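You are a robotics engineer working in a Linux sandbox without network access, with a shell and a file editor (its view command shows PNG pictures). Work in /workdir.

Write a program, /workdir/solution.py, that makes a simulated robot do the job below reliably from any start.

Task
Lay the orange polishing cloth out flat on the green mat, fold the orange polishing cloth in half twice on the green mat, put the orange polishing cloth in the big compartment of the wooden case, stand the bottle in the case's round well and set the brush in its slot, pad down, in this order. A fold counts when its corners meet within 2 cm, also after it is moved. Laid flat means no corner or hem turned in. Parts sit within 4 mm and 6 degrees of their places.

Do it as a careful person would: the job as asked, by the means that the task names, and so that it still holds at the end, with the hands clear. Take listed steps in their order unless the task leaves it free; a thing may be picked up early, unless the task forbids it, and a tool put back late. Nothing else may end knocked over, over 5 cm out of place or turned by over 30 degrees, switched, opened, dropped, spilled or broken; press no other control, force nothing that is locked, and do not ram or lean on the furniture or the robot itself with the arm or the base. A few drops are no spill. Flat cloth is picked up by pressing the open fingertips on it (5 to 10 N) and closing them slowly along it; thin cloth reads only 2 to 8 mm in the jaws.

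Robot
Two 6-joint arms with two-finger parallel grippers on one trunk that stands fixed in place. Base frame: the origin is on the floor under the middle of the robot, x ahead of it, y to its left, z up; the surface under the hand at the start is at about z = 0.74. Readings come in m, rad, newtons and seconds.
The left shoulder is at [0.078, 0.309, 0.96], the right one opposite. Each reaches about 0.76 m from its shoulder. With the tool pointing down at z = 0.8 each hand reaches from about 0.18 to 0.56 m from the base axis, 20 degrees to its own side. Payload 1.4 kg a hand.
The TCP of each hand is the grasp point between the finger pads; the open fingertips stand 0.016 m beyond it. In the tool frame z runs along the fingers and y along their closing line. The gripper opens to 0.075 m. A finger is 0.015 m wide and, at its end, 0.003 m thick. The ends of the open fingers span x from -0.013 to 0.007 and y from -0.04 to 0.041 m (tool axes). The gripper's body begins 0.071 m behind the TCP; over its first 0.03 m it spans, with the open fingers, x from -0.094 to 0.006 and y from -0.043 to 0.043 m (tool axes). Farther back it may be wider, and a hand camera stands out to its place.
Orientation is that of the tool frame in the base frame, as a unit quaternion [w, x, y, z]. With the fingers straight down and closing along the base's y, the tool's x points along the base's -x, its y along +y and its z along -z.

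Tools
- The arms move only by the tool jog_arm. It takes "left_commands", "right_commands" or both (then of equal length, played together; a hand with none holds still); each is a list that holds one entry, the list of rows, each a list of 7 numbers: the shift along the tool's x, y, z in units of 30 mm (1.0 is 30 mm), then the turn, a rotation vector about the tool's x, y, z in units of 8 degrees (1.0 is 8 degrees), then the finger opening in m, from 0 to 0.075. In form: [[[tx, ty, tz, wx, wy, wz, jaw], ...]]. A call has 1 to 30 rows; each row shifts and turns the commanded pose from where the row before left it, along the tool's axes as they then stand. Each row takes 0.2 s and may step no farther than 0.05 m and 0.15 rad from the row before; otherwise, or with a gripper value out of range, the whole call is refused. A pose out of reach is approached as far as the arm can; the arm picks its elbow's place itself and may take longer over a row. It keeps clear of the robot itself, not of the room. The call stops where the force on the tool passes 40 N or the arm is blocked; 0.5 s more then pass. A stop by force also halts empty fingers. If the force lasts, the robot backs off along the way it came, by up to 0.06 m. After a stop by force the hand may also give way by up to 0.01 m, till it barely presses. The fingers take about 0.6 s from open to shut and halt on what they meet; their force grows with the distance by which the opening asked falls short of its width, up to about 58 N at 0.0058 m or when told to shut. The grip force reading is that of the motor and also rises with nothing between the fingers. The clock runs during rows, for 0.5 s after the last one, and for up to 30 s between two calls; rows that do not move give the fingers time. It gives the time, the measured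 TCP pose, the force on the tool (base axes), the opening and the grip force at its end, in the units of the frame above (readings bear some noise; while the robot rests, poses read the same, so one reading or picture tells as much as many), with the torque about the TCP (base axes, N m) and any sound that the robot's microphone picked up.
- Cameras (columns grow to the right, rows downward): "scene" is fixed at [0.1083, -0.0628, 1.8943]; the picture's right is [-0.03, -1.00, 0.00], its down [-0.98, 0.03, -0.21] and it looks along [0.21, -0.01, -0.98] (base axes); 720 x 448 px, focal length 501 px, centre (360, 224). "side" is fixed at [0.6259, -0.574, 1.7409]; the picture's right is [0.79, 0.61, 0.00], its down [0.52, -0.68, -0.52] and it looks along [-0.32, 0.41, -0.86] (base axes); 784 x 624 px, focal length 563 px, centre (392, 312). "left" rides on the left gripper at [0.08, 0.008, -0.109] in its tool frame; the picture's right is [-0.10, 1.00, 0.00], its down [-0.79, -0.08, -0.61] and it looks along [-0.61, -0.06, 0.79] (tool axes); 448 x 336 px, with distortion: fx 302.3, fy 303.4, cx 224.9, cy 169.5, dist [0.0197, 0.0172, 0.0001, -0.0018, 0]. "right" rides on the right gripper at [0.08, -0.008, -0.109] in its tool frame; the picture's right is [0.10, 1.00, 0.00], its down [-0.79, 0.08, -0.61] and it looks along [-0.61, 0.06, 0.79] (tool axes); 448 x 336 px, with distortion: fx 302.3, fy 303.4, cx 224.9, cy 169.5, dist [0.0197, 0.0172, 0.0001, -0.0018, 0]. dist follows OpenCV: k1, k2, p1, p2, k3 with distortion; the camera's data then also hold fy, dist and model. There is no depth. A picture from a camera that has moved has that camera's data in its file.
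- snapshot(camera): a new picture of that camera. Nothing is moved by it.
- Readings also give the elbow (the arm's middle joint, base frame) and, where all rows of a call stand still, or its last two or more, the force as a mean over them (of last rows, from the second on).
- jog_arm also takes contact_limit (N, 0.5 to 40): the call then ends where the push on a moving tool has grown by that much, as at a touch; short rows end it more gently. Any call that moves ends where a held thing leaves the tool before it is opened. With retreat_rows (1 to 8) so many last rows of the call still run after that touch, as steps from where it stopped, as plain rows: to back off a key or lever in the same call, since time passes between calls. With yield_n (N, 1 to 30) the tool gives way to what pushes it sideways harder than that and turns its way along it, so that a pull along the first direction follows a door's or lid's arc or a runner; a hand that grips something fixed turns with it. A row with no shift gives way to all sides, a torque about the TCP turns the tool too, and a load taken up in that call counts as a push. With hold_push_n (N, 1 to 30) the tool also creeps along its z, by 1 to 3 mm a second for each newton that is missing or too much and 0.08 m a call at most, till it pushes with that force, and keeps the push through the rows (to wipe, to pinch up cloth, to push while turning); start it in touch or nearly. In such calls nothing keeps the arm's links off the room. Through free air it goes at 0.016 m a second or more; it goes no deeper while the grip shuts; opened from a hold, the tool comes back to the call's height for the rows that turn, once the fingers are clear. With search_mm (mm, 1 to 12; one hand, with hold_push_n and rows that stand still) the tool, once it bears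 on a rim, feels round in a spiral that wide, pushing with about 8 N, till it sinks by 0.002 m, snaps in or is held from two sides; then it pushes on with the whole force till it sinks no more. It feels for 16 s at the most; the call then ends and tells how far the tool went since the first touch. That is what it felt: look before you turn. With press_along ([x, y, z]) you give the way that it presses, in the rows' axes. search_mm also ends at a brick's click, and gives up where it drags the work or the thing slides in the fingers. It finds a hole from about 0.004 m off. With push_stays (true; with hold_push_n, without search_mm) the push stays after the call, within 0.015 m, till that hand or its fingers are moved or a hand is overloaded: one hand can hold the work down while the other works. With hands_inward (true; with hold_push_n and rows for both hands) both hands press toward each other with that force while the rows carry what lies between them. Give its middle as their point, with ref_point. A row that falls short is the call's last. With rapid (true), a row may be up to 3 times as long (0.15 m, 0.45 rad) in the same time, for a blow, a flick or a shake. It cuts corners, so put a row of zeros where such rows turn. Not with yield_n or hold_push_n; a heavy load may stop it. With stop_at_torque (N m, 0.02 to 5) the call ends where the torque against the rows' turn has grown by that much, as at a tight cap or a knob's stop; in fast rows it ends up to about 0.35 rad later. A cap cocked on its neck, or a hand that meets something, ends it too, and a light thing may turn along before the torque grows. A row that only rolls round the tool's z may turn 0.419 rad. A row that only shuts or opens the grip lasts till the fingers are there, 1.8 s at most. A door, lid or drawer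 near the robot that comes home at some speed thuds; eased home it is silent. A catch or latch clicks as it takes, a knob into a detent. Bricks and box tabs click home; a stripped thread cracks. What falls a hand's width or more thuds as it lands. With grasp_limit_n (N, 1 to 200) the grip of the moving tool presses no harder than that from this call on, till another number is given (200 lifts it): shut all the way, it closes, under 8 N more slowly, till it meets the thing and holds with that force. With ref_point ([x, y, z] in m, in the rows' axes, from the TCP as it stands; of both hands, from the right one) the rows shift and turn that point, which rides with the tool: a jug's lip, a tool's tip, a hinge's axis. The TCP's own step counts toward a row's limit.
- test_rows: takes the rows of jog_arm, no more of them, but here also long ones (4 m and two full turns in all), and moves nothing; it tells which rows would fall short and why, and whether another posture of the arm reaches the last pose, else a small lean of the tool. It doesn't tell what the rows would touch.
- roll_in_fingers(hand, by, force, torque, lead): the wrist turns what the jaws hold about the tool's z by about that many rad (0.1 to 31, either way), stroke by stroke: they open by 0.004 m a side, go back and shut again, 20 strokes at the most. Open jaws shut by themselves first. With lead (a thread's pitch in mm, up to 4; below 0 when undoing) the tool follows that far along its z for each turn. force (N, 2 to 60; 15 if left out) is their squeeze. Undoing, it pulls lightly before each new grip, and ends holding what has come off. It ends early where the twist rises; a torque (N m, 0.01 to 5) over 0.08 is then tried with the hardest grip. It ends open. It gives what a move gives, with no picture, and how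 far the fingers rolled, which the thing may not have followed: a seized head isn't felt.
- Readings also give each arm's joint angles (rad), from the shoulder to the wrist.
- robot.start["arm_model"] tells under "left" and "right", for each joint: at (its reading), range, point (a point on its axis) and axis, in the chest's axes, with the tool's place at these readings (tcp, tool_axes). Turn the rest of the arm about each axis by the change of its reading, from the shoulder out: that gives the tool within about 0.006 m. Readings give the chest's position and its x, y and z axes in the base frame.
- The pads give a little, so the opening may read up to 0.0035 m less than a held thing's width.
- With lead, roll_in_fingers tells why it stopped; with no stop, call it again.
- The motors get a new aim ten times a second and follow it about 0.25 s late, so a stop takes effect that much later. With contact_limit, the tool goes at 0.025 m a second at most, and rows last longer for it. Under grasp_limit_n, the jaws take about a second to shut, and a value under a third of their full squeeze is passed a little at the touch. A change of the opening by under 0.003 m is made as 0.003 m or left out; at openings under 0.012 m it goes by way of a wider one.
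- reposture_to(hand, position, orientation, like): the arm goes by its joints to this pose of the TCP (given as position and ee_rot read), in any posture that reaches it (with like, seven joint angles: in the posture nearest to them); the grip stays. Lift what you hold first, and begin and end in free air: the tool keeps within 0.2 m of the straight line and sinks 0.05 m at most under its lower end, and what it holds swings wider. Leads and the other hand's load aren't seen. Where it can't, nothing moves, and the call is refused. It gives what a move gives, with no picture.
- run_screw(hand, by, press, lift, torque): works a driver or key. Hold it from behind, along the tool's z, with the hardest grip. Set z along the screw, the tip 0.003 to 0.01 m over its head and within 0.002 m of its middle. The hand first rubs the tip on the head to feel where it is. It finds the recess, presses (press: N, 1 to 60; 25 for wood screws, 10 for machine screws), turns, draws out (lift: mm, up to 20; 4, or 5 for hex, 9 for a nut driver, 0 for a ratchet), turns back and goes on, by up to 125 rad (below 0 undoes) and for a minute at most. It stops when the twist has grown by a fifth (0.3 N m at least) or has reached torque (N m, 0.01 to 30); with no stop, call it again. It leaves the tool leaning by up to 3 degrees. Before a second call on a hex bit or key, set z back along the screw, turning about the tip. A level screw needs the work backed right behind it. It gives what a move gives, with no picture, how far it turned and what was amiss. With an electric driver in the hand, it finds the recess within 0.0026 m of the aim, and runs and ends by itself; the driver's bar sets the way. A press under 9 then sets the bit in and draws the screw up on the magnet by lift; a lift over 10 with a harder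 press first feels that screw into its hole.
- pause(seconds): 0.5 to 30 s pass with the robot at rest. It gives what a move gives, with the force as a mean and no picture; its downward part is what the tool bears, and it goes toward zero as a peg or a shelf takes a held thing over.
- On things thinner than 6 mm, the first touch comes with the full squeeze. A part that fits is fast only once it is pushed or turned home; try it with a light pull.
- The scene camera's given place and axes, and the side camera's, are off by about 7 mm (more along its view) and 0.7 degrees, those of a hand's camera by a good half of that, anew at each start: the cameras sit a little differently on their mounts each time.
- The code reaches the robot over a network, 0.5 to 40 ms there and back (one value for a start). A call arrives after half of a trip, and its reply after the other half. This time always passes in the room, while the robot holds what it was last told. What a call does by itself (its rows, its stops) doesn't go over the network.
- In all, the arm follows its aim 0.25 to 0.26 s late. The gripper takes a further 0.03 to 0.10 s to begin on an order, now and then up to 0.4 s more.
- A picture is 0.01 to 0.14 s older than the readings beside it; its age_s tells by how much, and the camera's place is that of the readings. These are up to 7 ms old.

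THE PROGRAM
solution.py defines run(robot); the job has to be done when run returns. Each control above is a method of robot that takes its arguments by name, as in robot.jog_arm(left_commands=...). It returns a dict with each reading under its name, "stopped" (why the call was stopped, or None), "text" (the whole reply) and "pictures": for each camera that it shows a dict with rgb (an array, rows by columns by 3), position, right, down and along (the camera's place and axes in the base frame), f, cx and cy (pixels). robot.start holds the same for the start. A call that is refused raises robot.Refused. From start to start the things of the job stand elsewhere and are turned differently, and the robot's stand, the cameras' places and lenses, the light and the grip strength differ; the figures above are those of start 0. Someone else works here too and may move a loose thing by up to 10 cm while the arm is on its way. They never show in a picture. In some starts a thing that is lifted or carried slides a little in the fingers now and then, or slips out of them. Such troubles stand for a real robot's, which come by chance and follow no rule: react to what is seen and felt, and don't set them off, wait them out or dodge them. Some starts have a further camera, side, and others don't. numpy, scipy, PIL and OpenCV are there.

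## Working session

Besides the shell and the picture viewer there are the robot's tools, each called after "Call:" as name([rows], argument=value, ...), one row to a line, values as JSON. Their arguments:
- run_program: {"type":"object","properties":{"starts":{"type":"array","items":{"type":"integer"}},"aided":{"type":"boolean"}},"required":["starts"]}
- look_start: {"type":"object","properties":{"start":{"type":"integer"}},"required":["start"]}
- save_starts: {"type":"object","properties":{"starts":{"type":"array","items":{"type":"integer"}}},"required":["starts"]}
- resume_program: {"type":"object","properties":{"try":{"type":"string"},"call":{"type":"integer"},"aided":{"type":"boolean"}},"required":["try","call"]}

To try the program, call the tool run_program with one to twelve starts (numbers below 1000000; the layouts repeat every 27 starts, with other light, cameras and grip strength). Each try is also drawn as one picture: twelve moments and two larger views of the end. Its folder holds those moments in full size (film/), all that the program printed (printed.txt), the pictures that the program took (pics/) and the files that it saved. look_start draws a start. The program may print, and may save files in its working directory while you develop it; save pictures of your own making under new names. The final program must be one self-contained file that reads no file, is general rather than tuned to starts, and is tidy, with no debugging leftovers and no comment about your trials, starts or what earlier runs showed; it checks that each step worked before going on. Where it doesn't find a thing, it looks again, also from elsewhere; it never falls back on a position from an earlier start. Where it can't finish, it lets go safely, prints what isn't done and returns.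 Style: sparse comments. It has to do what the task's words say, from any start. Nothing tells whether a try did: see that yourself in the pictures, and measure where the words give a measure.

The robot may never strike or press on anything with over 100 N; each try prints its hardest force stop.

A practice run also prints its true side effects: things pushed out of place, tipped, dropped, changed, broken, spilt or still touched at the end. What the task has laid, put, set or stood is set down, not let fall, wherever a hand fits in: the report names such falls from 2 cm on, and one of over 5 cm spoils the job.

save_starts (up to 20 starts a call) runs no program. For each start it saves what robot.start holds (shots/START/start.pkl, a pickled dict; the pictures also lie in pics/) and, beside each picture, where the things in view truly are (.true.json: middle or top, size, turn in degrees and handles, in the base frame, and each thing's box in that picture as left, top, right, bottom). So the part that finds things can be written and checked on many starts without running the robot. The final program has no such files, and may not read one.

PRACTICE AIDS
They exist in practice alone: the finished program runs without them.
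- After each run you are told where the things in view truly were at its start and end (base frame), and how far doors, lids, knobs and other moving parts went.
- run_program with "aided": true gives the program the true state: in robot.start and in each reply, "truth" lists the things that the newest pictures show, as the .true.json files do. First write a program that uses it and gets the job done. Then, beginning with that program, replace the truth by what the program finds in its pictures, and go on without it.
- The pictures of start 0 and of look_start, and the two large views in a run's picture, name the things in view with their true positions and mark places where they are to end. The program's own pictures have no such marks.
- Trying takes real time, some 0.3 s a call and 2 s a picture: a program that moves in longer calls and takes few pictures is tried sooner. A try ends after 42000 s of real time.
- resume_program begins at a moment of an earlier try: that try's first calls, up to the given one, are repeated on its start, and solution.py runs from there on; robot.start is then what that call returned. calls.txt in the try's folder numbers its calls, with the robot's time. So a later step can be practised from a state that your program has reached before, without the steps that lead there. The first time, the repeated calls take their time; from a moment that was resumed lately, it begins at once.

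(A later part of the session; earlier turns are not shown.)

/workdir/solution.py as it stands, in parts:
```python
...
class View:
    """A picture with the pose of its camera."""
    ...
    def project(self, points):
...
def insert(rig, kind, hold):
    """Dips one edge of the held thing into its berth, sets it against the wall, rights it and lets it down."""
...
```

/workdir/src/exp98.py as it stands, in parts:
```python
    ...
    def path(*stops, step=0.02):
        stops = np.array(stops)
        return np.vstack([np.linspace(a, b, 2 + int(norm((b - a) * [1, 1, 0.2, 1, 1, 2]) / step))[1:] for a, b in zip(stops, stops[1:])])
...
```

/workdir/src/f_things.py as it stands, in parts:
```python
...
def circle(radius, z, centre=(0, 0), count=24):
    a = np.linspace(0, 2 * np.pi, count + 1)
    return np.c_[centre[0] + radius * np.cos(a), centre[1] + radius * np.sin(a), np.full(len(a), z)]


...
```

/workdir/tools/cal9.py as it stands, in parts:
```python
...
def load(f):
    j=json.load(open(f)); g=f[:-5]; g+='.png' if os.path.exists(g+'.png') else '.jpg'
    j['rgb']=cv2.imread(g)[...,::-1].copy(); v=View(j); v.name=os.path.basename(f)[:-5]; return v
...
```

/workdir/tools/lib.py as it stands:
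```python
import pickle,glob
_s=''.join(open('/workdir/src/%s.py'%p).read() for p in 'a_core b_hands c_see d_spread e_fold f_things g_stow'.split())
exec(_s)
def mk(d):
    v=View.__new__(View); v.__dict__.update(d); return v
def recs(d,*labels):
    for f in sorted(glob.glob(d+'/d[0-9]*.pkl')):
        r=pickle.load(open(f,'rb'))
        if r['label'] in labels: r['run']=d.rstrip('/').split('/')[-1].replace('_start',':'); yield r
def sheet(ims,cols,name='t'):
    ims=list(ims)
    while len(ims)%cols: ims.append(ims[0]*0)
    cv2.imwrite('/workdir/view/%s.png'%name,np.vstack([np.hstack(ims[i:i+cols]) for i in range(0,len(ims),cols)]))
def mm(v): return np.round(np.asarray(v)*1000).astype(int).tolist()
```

View /workdir/view/t.png

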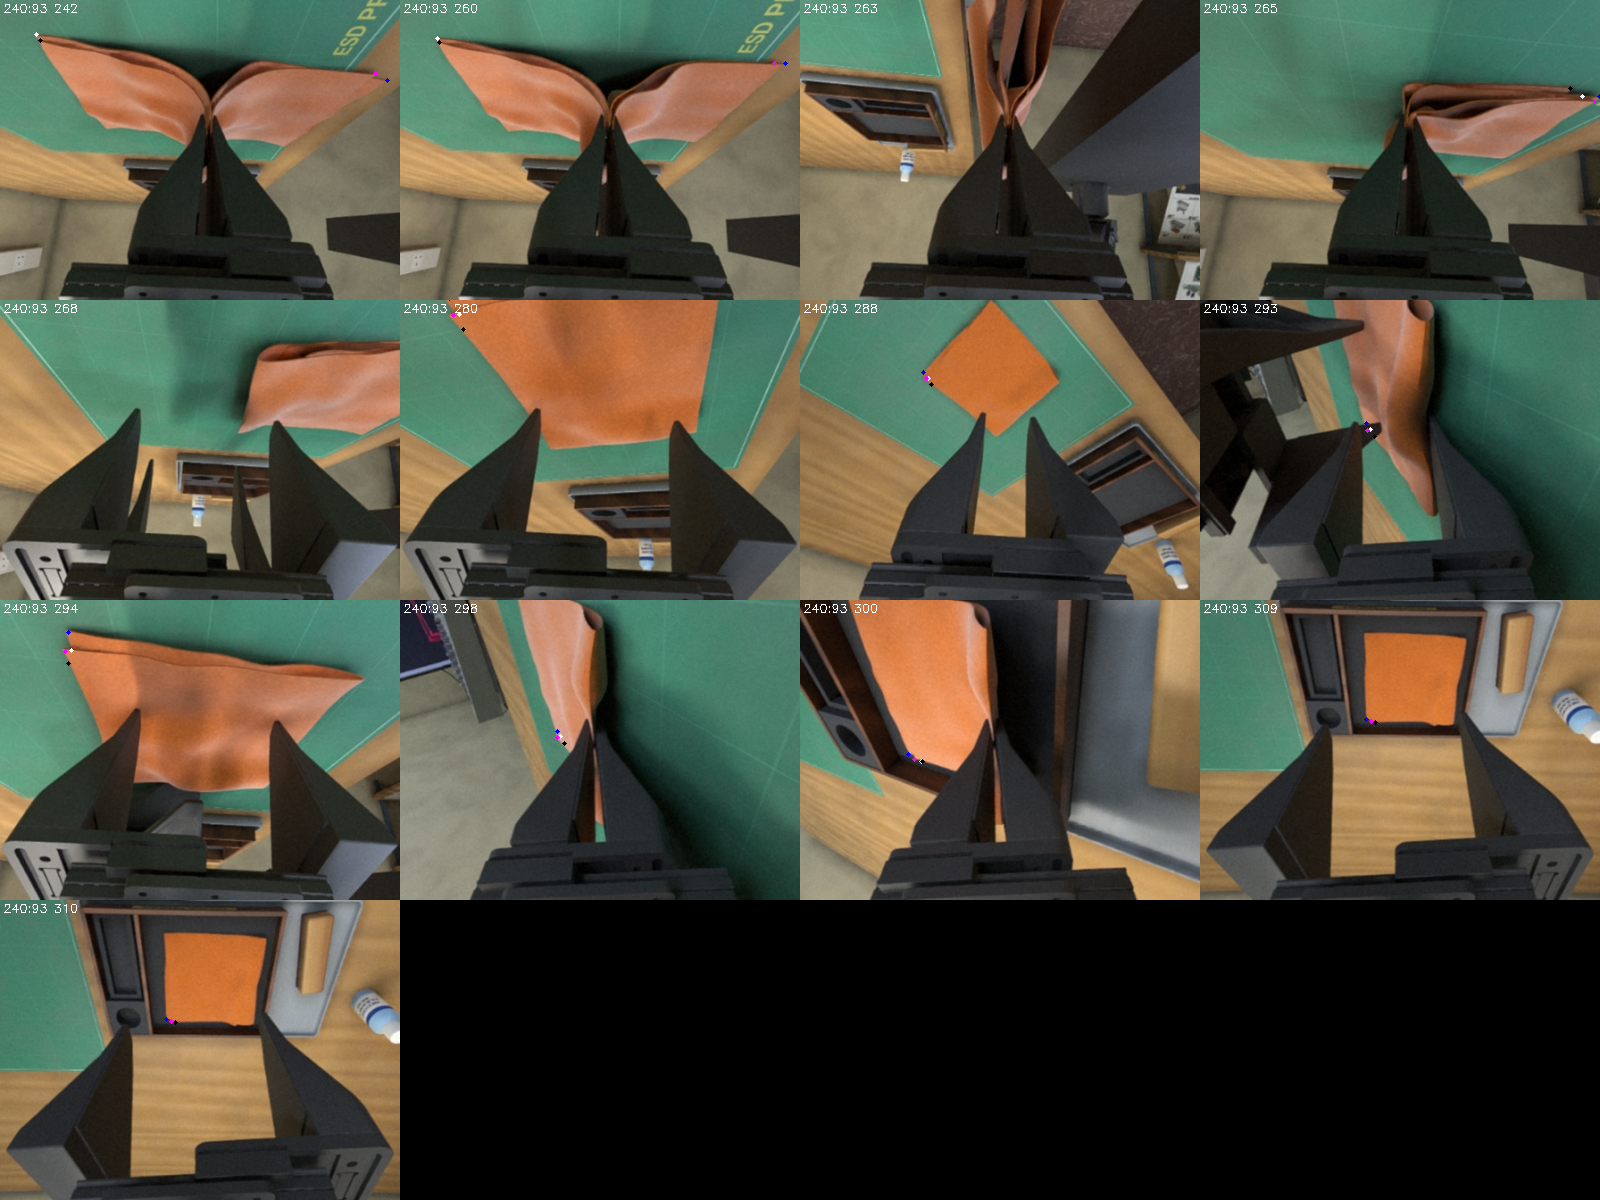

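```bash
cd /workdir && python3 tools/rounds.py '210_*' | cut -c1-620
```

```text
210_start81 
     a.26@53
     R:c0~5/w25 t23@69 L:c2~42/w36 h23 fo@88 R:c3~27/w22 h17 ly99 a.37@113
     W264:44 W201:46 W63c:77 W12:92 m19 m9 m5 FLAT@160,273s
210_start83 
     a.23@53
     R:c2~3/w23 t25@68 L:c0~1/w23 h24 fo@87 R:c3~55/w27 R:c3~42/w23 h18 ly75 a.40@120
     W45:43 W-142c:73 W339:75 W192:75 FLIP L:c3~10/w19 R:c2~3/w23 h22 ly194 a1.00@194
     W333:90 m22 m24 m16 FLIP L:c0~2/w23 R:c1~35/w23 h20 ly185 a1.00@257
     m8 m4 FLAT@264,456s
210_start84 
     a.24@53
     R:c2~74/w27 t22@68 L:c0~1/w23 h23 fo@88 R:c1~7/w19 h19 ly200 a1.00@122
     W45:93 m12 m6 m2 FLAT@144,215s
210_start85 
     a.25@53
     R:c2~3/w17 t22@68 STOP L:c0~42/w20 h22 fo@88 R:c3~91/w25 h19 ly83 a.42@114
     W183:42 W354:49 W147:74 W201:87 W234:91 W29:91 W234:92 m15 m38 m17 FLIP L:c1~31/w22 R:c2~2/w17 h21 ly146 a.73@218
     W180:81 W18:82 W150:82 W201:84 FLIP L:c0~0/w22 R:c3~2/w17 h23 ly188 a1.02@291
     m3 m2 FLAT@298,526s
210_start86 
     a.23@53
     R:c2~2/w28 t24@68 L:c0~0/w22 h25 fo@88 R:c1~4/w23 h19 ly143 a.66@114
     W171:83 W207:85 W27:84 FLIP L:c3~21/w22 R:c2~2/w21 h22 ly189 a1.00@179
     m3 m4 FLAT@186,311s
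210_start87 
     a.29@53
     R:c3~1/w17 t19@69 L:c1~8/w21 h18 fo@89 R:c0~1/w21 h22 ly101 a.48@115
     W300:48 W54:54 W174:62 W174:76 W186:77 FLIP L:c2~0/w21 R:c3~0/w21 h22 ly194 a1.02@196
     m4 m3 FLAT@203,345s
210_start89 
     a.35@53
     R:c2~0/w19 t32@68 L:c0~6/w26 h30 fo@86 R:c3~16/w34 R:c1~16/w26 R:c1~6/w28 h17 ly39 STOP a.32@139
     W126:34 W-14c:39 W204:44 W36c:51 W14:52 W239:52 W180:56 W51c:72 W51:72 W99:73 rl L:c0~3/w22 R:c3~6/w18 h23 ly199 a1.01@257
     m3 m2 FLAT@264,472s
210_start90 
     a.28@53
     R:c0~2/w23 t24@69 L:c2~4/w22 h25 fo@89 R:c1~44/w21 h21 ly117 a.49@114
     W180:65 W186:80 W186:81 FLIP L:c3~1/w18 R:c0~0/w22 h22 ly189 a1.00@179
     W300:91 m16 m17 m10 FLIP L:c2~1/w23 R:c1~8/w22 h21 ly194 a1.00@242
     m3 m2 FLAT@249,418s
210_start93 
     a.23@53
     R:c2~4/w21 t24@68 L:c0~1/w25 h21 fo@86 R:c2~1/w16 h20 ly80 a.37@112
     W183:60 W168:73 W306:81 W213:81 FLIP L:c3~0/w18 R:c2~1/w21 h22 ly195 a1.01@185
     m6 m3 FLAT@192,304s
210_start95 
     a.21@53
     R:c2~55/w20 t26@68 L:c0~1/w23 h28 fo@88 a.54@103
     x W0:54 rl STOP {the hands did not get hold of the corners} a.54@114
     x W0:54 rl notoolL[-82,44] {the hands did not get hold of the corners} a.54@129
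     x W0:54 rl notoolL[-82,44] {the hands did not get hold of the corners} a.54@143
     x W0:54 rl STOP {the hands did not get hold of the corners} a.54@154
     x W0:54 W219:58 R:c1~0/w0 R:c1~3/w17 t27@188 L:c3~8/w2 L:c3~6/w20 h28 fo@216 R:c0~6/w20 h18 ly192 a.66@245
     W157c:81 W84:80 rl STOP L:c3~4/w0 R:c0~12/w23 L:c3~3/w0 L:c3~9/w17 h22 ly191 a.69@310
     W180:87 m32 m33 m21 FLIP L:c2~12/w17 R:c1~0/w20 h22 ly192 a1.00@374
     W123:93 m12 m30 m5 m17 m11 W39:92 m12 m10 m26 FLIP L:c3~1/w23 R:c0~3/w23 h23 ly189 a1.01@473
     m3 m9 m8 m4 FLAT@494,763s
210_start97 
     a.27@53
     R:c2~3/w22 t29@68 L:c0~2/w20 h30 fo@87 R:c1~4/w31 R:c1~9/w32 R:c1~2/w25 h15 ly42 a.27@153
     W248:31 W53c:32 W261:32 W92c:34 W294:40 W339:42 W125c:71 W138:83 W297:90 W288:89 W119:85 rl L:c1~15/w19 R:c0~2/w18 h22 ly196 a1.00@277
     W324:94 m9 m10 m6 FLIP L:c2~0/w22 R:c3~18/w18 h22 ly180 a1.02@340
     W213:93 m11 m6 m4 FLAT@362,626s
210_start102 
     a.24@53
     R:c2~2/w16 t24@68 L:c0~0/w23 h23 fo@87 R:c2~81/w27 R:c2~60/w31 R:c2~61/w27 h21 ly69 a.39@128
     W180:44 W162:44 W27:45 W177c:46 W66:45 W96:45 W-121c:76 W108:79 W255:88 W54:88 m19 m40 m17 FLIP {there is no room for both hands} a.96@228
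     W54:89 FLIP L:c1~36/w20 R:c2~0/w16 h18 ly166 a.57@272
     W151c:77 W87:84 W165:93 W147:92 m15 m25 m15 FLIP L:c0~3/w20 R:c3~1/w23 h20 ly170 a.99@360
     W45:91 m17 m23 m16 FLIP L:c1~31/w20 R:c2~4/w20 h17 ly154 a.69@415
     W96:68 W3:65 W144:72 W210:92 W114:93 m15
```

```bash
cd /workdir && G=1 python3 tools/fp.py survey 6 260 210_start83:185:199 210_start90:170:184 210_start97:268:282 210_start97:331:345 210_start95:365:379 210_start84:113:127; grep -h -A6 'lying 189' runs/210_start90/log.txt | head -8 | cut -c1-150
```

```text
[163 268s]   lying 189 open 0.80 top 31 [[-180,-91,9],[2,-74,25],[1,168,1],[-177,161,8]] w [18, 22]
[170 281s] over1 open 0.79 top 25 [[-196,-89,-60],[0,-75,25],[0,168,1],[-200,159,-62]] w [248, 252]
[179 298s] free area 1.00 stray 21 open 1.00 top 27 [[-144,-102,1],[101,-94,27],[113,149,1],[-141,150,1]] w [250, 250]
[187 313s] wiped 300 0.91 open 0.90 top 16 [[-124,-102,1],[117,-91,16],[104,143,1],[-140,145,1]] w [0, 0]
[187 313s]   stretch misfit 16 skew 14 open 0.90 top 16 [[-124,-102,1],[117,-91,16],[104,143,1],[-140,145,1]] w [0, 0]
[194 326s]   stretch misfit 17 skew -14 open 0.98 top 20 [[-138,-96,1],[110,-86,20],[117,161,1],[-135,153,1]] w [0, 0]
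[201 338s]   stretch misfit 10 skew -1 open 1.00 top 19 [[-141,-102,1],[110,-104,19],[119,145,1],[-136,154,1]] w [0, 0]
```

View /workdir/view/t.png

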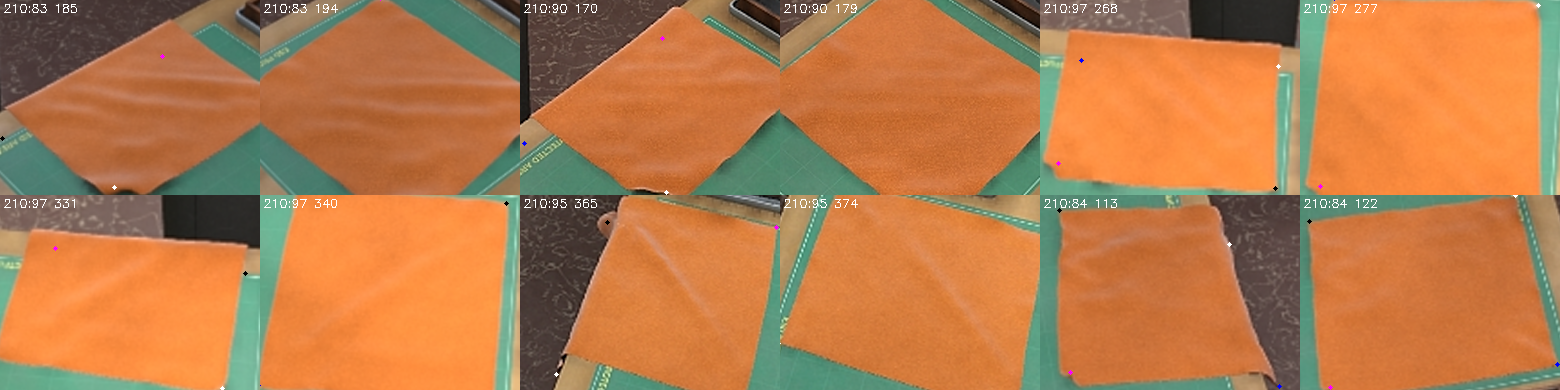

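```bash
cd /workdir && tail -14 runs/210_start90/log.txt | cut -c1-170; grep -B3 -A2 -m2 'has been moved' runs/210_start83/log.txt | cut -c1-150; sed -n '27,240p' src/g_stow.py
```

```text
      band [-0.749 -1.066 -1.583] 0.42 0.20
  [606] coarse    bottle err [ 0.  -0.1  0. ] s0.72 tilt 0.0/0 yaw 0.0/-3.0 in case [0, 279, 49]
  [608] close     bottle err [-4.7 -0.2 -0. ] s0.60 tilt 0.0/0 yaw -0.5/-3.0 in case [0, 279, 49]
      band [-0.565 -0.916 -1.159] 0.60 0.47
   tilt 0.5999999999999999 True
  [610] near      bottle err [-11.3  -1.6  -0. ] s0.61 tilt 0.0/0 yaw 25.8/-3.0 in case [0, 279, 49]
      band [-0.766 -1.047 -1.478] 0.61 0.40
  [612] near      bottle err [-11.7  -1.5  -0. ] s0.55 tilt 0.0/0 yaw 25.8/-3.0 in case [0, 279, 49]
      band [-0.776 -1.059 -1.642] 0.55 0.28
     settle 2 [-1.2 -0.7 -0.7]
   width 0.0324 20.0
  [617] gripped   bottle err [-12.   -1.7  -0. ] s0.41 tilt 0.0/0 yaw 25.8/-3.0 in case [0, 279, 49]
      band [-0.747 -1.044 -1.612] 0.41 0.16
EXC <run_path>.Failed: the bottle would not go into its place []
  [282] free1  254/254 [[-11,0,7],[-24,-244,17],[-18,-253,0]] b [-98, 136, 1]
[288 487s] fold_once [75, 11, 73, 70] open 0.49 top 31 [[-109,136,8],[-122,-108,18],[-116,-117,1],[-98,136,1]] w [251, 251]
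   unmoved 1332
  setback turn_strip the cloth has been moved
[295 498s] turn_strip [74, 11, 72, 68] open 0.49 top 31 [[-109,136,8],[-122,-108,18],[-116,-117,1],[-98,136,1]] w [251, 251]
   unmoved 1341
  setback turn_strip the cloth has been moved
[302 508s] turn_strip [74, 11, 74, 70] open 0.49 top 31 [[-109,136,8],[-122,-108,18],[-116,-117,1],[-98,136,1]] w [251, 251]
   unmoved 1264
def locate_case(rig):
    for views in vantages(rig):
        rig.case = find_case(rig, views)
        if rig.case:
            rig.obstacles = [(rig.case.point(TRAY_CENTRE), np.abs(rig.case.R[:2, :2]) @ TRAY_HALF, 0.035)]
            return views
    raise Failed("the case is not to be seen")


def locate(rig, kind):
    """The thing as the hand's camera shows it from close by."""
    find = find_bottle if kind is Bottle else find_brush
    for views in chain([locate_case(rig)], vantages(rig)):
        found = sorted((t for view in views for t in find(rig, view)), key=lambda t: -t.score - t.faintest)
        for thing in found[:2]:
            tell(rig, 'coarse', thing)  # DEV
            view = inspect(rig, rig.left, thing.p + thing.R[:, 2] * 0.03)
            thing.fit(view, 0.006, 0.06)
            tell(rig, 'close', thing, view)  # DEV
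            if thing.shows(view) or thing.fit(view, 0.005, 0.1, 0.005, 0.12).shows(view):
                return thing
    raise Failed("the %s is not to be seen" % kind.name)


def settle(rig, arm, pose, within, **options):
    """Goes to the pose and makes up for what the soft joints leave."""
    if not rig.move({arm: pose}, rest=1, **options):
        return False
    for _ in range(4):
        (p, R), miss = arm.aim, pose[0] - arm.pose[0]
        if norm(miss * [1, 1, 0.4]) < within or norm(miss) > 0.008:
            break
        rig.move({arm: (p + 0.8 * miss, R)}, rest=1)
    print('     settle', _, np.round((pose[0] - arm.pose[0]) * 1000, 1))  # DEV
    return norm(pose[0] - arm.pose[0]) < 0.005


def holding(thing, hold):
    """The tool's pose for this pose of the thing; `hold` is the tool's pose in the thing's frame."""
    return thing.p + thing.R @ hold[0], thing.R @ hold[1]


def hold_of(thing, pose):
    return thing.R.T @ (pose[0] - thing.p), thing.R.T @ pose[1]


def held(kind, hold, pose):
    R = pose[1] @ hold[1].T
    return kind(pose[0] - R @ hold[0], R)


def raised(pose, height):
    return pose[0] + UP * height, pose[1]


def upright(rig, kind, xy, height):
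    yaw = rig.left.bearing(xy) if kind is Bottle else wrap(heading(rig.case.R[:, 0]), np.pi)
    return kind(at(xy, height), rot([0, 0, yaw]))


def berth(rig, kind, height=FLOOR):
    return upright(rig, kind, rig.case.point(WELL if kind is Bottle else SLOT), height)


def route(rig, thing, detour):
    """Poses on the way to the berth; the detour leads low round the case instead of over the cloth."""
    kind, (x, y) = type(thing), rig.case.local(thing.p)
    if detour and kind is Bottle and (y > 0.135 or x > 0.11):
        stops = [(x, y, 0.022), (0.128, min(y, 0.25), 0.022), (0.128, WELL[1], 0.022), (0.128, WELL[1], 0.046)]
        stops = [upright(rig, kind, rig.case.point(stop[:2]), stop[2]) for stop in stops]
        return stops + [berth(rig, kind, 0.046)]
    return [kind(at(thing.p, 0.06), thing.R), berth(rig, kind, 0.06), berth(rig, kind, 0.046)]


def plan_grasp(rig, thing):
    """A hold, and a route, that the arm can keep from end to end."""
    arm, kind = rig.left, type(thing)
    ahead = way(arm.bearing(thing.p))
    if kind is Bottle:
        side = unit(np.cross(thing.R[:, 2], np.r_[ahead, 0]))
        thing.R = np.c_[np.cross(side, thing.R[:, 2]), side, thing.R[:, 2]]
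    elif thing.R[:2, 0] @ ahead < 0:
        thing.R = thing.R @ rot([0, 0, np.pi])
    for detour, most in ((True, 0.75), (False, 1.0)):
        stops = route(rig, thing, detour)
        for tilt in np.arange(0.3, most, 0.05):
            hold = UP * kind.handle, tool(0, tilt)
            if min(arm.margin(holding(t, hold)) for t in [thing, berth(rig, kind), *stops]) > 0.13:
                print('   tilt', tilt, detour)  # DEV
                return hold, detour
    raise Failed("the %s is out of reach" % kind.name)


def pick(rig, thing, hold):
    """Grips the thing, making sure on the way that it is still there; returns the hold as it came out."""
    arm = rig.left
    for back, go in ((0.075, rig.swing), (0.03, rig.move)):
        p, R = holding(thing, hold)
        go({arm: (p - R[:, 2] * back, R)}, jaw=thing.gap, rest=1)
        view = rig.look(arm)
        thing.fit(view, 0.004, 0.03 * isinstance(thing, Brush))
        tell(rig, 'near', thing, view)  # DEV
        if not thing.shows(view):
            return None
    if not settle(rig, arm, holding(thing, hold), 0.0015, speed=0.06):
        return None
    rig.grip([arm], 0, 2, grasp_limit_n=25)
    print('   width', arm.width, arm.grip)  # DEV
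    view = rig.look(arm)
    thing.fit(view, 0.002, 0.02 * isinstance(thing, Brush))
    tell(rig, 'gripped', thing, view)  # DEV
    if not (0.026 < arm.width < 0.036 and thing.shows(view)):
        return None
    arm.holding = 0.02
    return hold_of(thing, arm.pose)


def review(rig, kind, hold):
    """Looks at the held thing over its berth: corrects the case's pose and returns the hold as it now is."""
    view = rig.look(rig.left)
    tell(rig, 'expected', held(kind, hold, view.tool))  # DEV
    near, far = (held(kind, hold, view.tool).fit(view, 0.001 * k, 0.01 * (kind is Brush), 0.004 * k, 0.03 * k)
                 for k in (1, 3))
    thing = far if far.score > near.score + 0.08 else near
    tell(rig, 'carried', thing, view)  # DEV
    view.hide(thing.p + thing.bulk @ thing.R.T)
    rig.case.fit(view, 0.003, 0.005)
    tell(rig, 'case', rig.case)  # DEV
    return hold_of(thing, view.tool) if thing.shows(view) and rig.case.score > 0.3 else None


def leaning(goal, shift, height, roll, pitch):
    """The thing over its berth, its toe dipped and shifted towards the nearest walls."""
    R = goal.R @ rot(goal.lean * [0, pitch, 0]) @ rot(goal.lean * [roll, 0, 0])
    toe = goal.p + goal.R @ (goal.toe - goal.play * shift) + UP * (goal.mouth - FLOOR + height)
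    return type(goal)(toe - R @ goal.toe, R)


def insert(rig, kind, hold):
    """Dips one edge of the held thing into its berth, sets it against the wall, rights it and lets it down."""
    arm, goal, depth = rig.left, berth(rig, kind), kind.mouth - FLOOR
    above, entered = (-1, 0.003, 1, 1, 0), (0, -0.01, 0, 0, 1.2)
    settle(rig, arm, holding(leaning(goal, *above[:4]), hold), 0.001, speed=0.08)
    slack = (arm.aim[0] - arm.pose[0]) * [1, 1, 0]

    def follow(*path):
        steps = []
        for *stage, push in np.vstack([np.linspace(a, b, 4)[1:] for a, b in zip(path, path[1:])]):
            p, R = holding(leaning(goal, *stage), hold)
            steps.append((arm.pressing((p + slack * stage[3], R), push, -hold[0] @ hold[1]), 0))
        rig.send({arm: steps + steps[-1:]})
        print('      path', np.round(1000 * (held(kind, hold, arm.pose).p - goal.p), 1), arm.force)  # DEV
        return held(kind, hold, arm.pose).p[2] - goal.p[2]

    return (follow(above, (-1, -0.005, 1, 1, 1.2), (0.75, -0.006, 1, 1, 1.2), (0.65, -0.007, 0, 1, 1.2),
                   (0.5, -0.009, 0, 0.3, 1.2), entered) < depth - 0.004
            and follow(entered, (-0.35, -depth - 0.004, 0, 0, 1.5)) < 0.004)


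def withdraw(rig, kind):
    arm = rig.left
    arm.holding = 0.0
    rig.grip([arm], 0.041, 2, grasp_limit_n=200)
    rig.move({arm: raised(arm.pose, 0.03)}, speed=0.08)
    here = tip(arm)
    rig.move({arm: reach(rig, arm, here[:2], 0.13, facing(arm.aim[1]), np.arccos(-arm.aim[1][2, 2]))}, jaw=kind.gap)


def is_stowed(rig, kind):
    view = inspect(rig, rig.left, berth(rig, kind, 0.04).p)
    thing = berth(rig, kind)
    thing.sunk = kind.mouth - FLOOR
    shown = thing.fit(view, 0.004, 0.03 * (kind is Brush)).shows(view)
    tell(rig, 'end', thing, view)  # DEV
    view.hide(thing.p + thing.bulk @ thing.R.T)
    rig.case.fit(view, 0.004, 0.01)
    tell(rig, 'case', rig.case)  # DEV
    goal = berth(rig, kind)
    print('      off', np.round(1000 * (thing.p - goal.p), 1))  # DEV
    return shown and norm(thing.p - goal.p) < 0.0035 and (kind is Bottle or norm(thing.R[:, 0] - goal.R[:, 0]) < 0.07)


def stow(rig, kind):
    arm = rig.left
    for _ in range(8):
        thing = locate(rig, kind)
        if norm(thing.p - berth(rig, kind).p) < 0.008 and is_stowed(rig, kind):
            return
        hold, detour = plan_grasp(rig, thing)
        try:
            hold = pick(rig, thing, hold)
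            if hold:
                stops = route(rig, thing, detour)
                rig.move({arm: [holding(stop, hold) for stop in stops]}, speed=0.13, rest=1)
                say(rig, 'over')  # DEV
                for _ in range(3):
                    seen = review(rig, kind, hold)
                    if seen and insert(rig, kind, seen):
                        break
                    rig.move({arm: holding(berth(rig, kind, 0.046), seen or hold)}, speed=0.08, rest=1)
                else:
                    back = [holding(stop, seen or hold) for stop in stops[::-1] + [thing]]
                    rig.move({arm: back}, speed=0.13, rest=1)
        except Setback:
            print('SLIPPED')  # DEV
            hold = None
        withdraw(rig, kind)
        if hold and is_stowed(rig, kind):
            say(rig, 'stowed')  # DEV
            return
    raise Failed("the %s would not go into its place" % kind.name)
```

```bash
cd /workdir && sed -n '1,135p' src/f_things.py; cat > tools/thingview.py <<'EOF'
import sys,glob,pickle,os
sys.path.insert(0,'/workdir')
import numpy as np, solution as S
from solution import *
from builtins import print
def mk(d):
    v=View.__new__(View); v.__dict__.update(d); return v
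ims=[]
for a in sys.argv[1:]:
    d,lo,hi=a.split(':')
    for f in sorted(glob.glob('/workdir/runs/'+d+'/d[0-9]*.pkl')):
        if os.path.getsize(f)>900000: continue
        z=pickle.load(open(f,'rb'))
        if 'thing' not in z or not int(lo)<=z['n']<=int(hi): continue
        v=mk(z['views'][0]); t=getattr(S,z['thing'][0])(*z['thing'][1:])
        im=cv2.resize(v.rgb,None,fx=1.2,fy=1.2)
        P=t.outline(v)[0] if hasattr(t,'outline') else t.bulk
        for u in v.project(t.p+P@t.R.T): cv2.circle(im,tuple(int(x) for x in (u+0.5)*1.2),0,(255,0,0),-1)
        ims.append(im)
cv2.imwrite('/workdir/view/t.png',np.hstack(ims[:3])[...,::-1])
EOF
python3 tools/thingview.py 210_start90:607:617
```

```text
# ---------------------------------------------------------------- seeing the case, the bottle and the brush

TRAY, FLOOR, FRAME, RIM = 0.005, 0.010, 0.0205, 0.031
WELL, SLOT, BAY = np.array([0.0555, -0.0855]), np.array([-0.0275, -0.0855]), np.array([0.0, 0.03])
TRAY_CENTRE, TRAY_HALF = np.array([0.0, 0.042]), np.array([0.0975, 0.1675])


def circle(radius, z, centre=(0, 0), count=24):
    a = np.linspace(0, 2 * np.pi, count + 1)
    return np.c_[centre[0] + radius * np.cos(a), centre[1] + radius * np.sin(a), np.full(len(a), z)]


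def frame(half, z, centre=(0, 0)):
    signs = np.array([(1, 1), (-1, 1), (-1, -1), (1, -1), (1, 1)])
    return np.c_[signs * half + centre, np.full(5, z)]


def segments(line):
    return np.stack([line[:-1], line[1:]], 1)


def turned_to(edges, eye, side):
    """The edges of a level ring whose inner (1) or outer (-1) side faces the eye."""
    return edges[side * cross(edges[:, 1] - edges[:, 0], eye - edges[:, 0]) > 0]


def silhouette(points, eye):
    hull = ConvexHull(points)
    front = hull.equations @ np.r_[eye, 1] > 0
    face, corner = np.nonzero(front[:, None] & ~front[hull.neighbors])
    return points[np.stack([hull.simplices[face, corner - 1], hull.simplices[face, corner - 2]], 1)]


class Thing:
    """A rigid thing of known shape, whose pose is found by laying its edges on those in pictures."""
    spacing = 0.003

    def __init__(self, p, R=np.eye(3)):
        self.p, self.R = np.array(p, float), R
        self.score = self.faintest = self.cover = self.sunk = 0.0

    def point(self, xy):
        return (self.p + self.R[:, :2] @ xy)[:2]

    def local(self, xy):
        return (np.asarray(xy)[:2] - self.p[:2]) @ self.R[:2, :2]

    def contrast(self, step):
        return np.linalg.norm(step, axis=2)

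    def probes(self, view, pixels):
        eye = (view.pos - self.p) @ self.R
        ends = self.edges(eye)
        run = np.r_[0, np.cumsum(np.linalg.norm(ends[:, 1] - ends[:, 0], axis=1))]
        marks = np.arange(self.spacing / 2, run[-1], self.spacing)
        i = np.searchsorted(run, marks) - 1
        along = unit(ends[i, 1] - ends[i, 0])
        P = ends[i, 0] + along * (marks - run[i])[:, None]
        across = unit(np.cross(along, P - eye)) * np.linalg.norm(P - eye, axis=1, keepdims=True) * pixels / view.K[0, 0]
        weight = np.linalg.norm(np.cross(along, unit(P - eye)), axis=1) * (P[:, 2] >= self.sunk)
        return np.vstack([P + across, P - across]), weight / weight.sum()

    def fit(self, view, shift, turn=0.0, rise=0.0, tilt=0.0):
        """Searches round the present pose, drawing ever closer round the best of many trials."""
        random = np.random.default_rng(0)
        doubt, moved = np.array([shift, shift, rise, tilt, tilt, turn]), np.zeros(6)
        spread = np.diag(doubt)
        for pixels in (2.0,) * 4 + (1.4,) * 3 + (1.0,) * 4:
            trials = np.vstack([np.zeros(6), random.normal(size=(400, 6)) @ spread])
            p, R = self.p + trials[:, :3], Rotation.from_rotvec(trials[:, 3:]).as_matrix() @ self.R
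            probes, weight = self.probes(view, pixels)
            seen = view.sample(view.tones(pixels), p[:, None] + probes @ R.transpose(0, 2, 1), np.nan)
            step = self.contrast(seen[:, :len(weight)] - seen[:, len(weight):])
            step = step / (step + 0.25)
            self.cover = np.isfinite(step[0]) @ weight
            cost = 0.004 * (self.cover + 0.01) * (((moved + trials) / (doubt + 1e-9)) ** 2).sum(1)
            best = np.argsort(cost - np.nan_to_num(step, nan=0.3) @ weight)[:16]
            self.p, self.R, moved = p[best[0]], R[best[0]], moved + trials[best[0]]
            spread = np.linalg.qr(np.vstack([(trials[best] - trials[best[0]]) / 5, 0.3 * spread]))[1]
        shown = np.isfinite(step[best[0]]) & (weight > 0)
        self.score = self.faintest = 0.0
        if weight[shown].sum() > 0.05:
            self.score = np.average(step[best[0], shown], weights=weight[shown])
            self.faintest = np.percentile(np.nan_to_num(step[best[0], weight > 0], nan=0.3), 15)
        return self

    def colour(self, view, points):
        """The median colour, as against the table's, at these points."""
        return np.median(view.sample(chroma(view.rgb) - view.wood, (self.p + points @ self.R.T)[None])[0], 0)


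class Case(Thing):
    spacing = 0.004

    def contrast(self, step):
        return np.maximum(step @ [-0.6, -0.3, -0.7], 0)

    def edges(self, eye):
        bay, floor = (segments(frame((0.083, 0.083), z, BAY)) for z in (RIM, FLOOR))
        top, foot = (segments(frame((0.091, 0.121), z)) for z in (RIM, TRAY))
        small = frame((0.083, 0.0275), RIM, (0, WELL[1])), frame((0.049, 0.016), FRAME, SLOT), circle(0.0177, RIM, WELL)
        return np.vstack([bay, turned_to(floor, eye, 1), turned_to(top, eye, 1), turned_to(foot, eye, -1),
                          *map(segments, small)])


class Bottle(Thing):
    name, handle, gap, mouth = "bottle", 0.058, OPEN, RIM
    toe, lean, play = np.array([-0.017, 0, 0]), np.array([0, -0.2, 0]), np.array([0.0032, 0, 0])
    body = np.vstack([circle(r, z) for r, z in ((0.0145, 0), (0.01675, 0.002), (0.01675, 0.0667), (0.0095, 0.0775))])
    cap = np.vstack([circle(0.01025, 0.0775), circle(0.01025, 0.0985)])
    bulk = np.vstack([body, cap])

    def edges(self, eye):
        rings = np.vstack([segments(circle(0.017, z)) for z in (0.0156, 0.0512, 0.059)])
        in_sight = (rings[:, 0, :2] * (eye - rings[:, 0])[:, :2]).sum(1) > 0
        return np.vstack([silhouette(self.body, eye), silhouette(self.cap, eye), rings[in_sight]])

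    def shows(self, view):
        band = circle(0.017, 0.055)
        band = band[(band[:, :2] * unit((view.pos - self.p) @ self.R)[:2]).sum(1).argsort()[-7:]]
        print('      band', self.colour(view, band), '%.2f %.2f' % (self.score, self.faintest))  # DEV
        return self.score > 0.47 and self.colour(view, band)[1] < -0.7


class Brush(Thing):
    name, handle, gap, mouth = "brush", 0.029, 0.05, FRAME
    toe, lean, play = np.array([-0.048, -0.015, 0]), np.array([0.2, -0.2, 0]), np.array([0.006, 0.0035, 0])
    bulk = np.vstack([frame(half, z) for half, z in (
        ((0.048, 0.015), 0), ((0.0465, 0.015), 0.026), ((0.0465, 0.0124), 0.029), ((0.044, 0.01), 0.0302))])

    def edges(self, eye):
        return np.vstack([silhouette(self.bulk, eye), turned_to(segments(frame((0.0475, 0.0143), 0.006)), eye, -1)])
```

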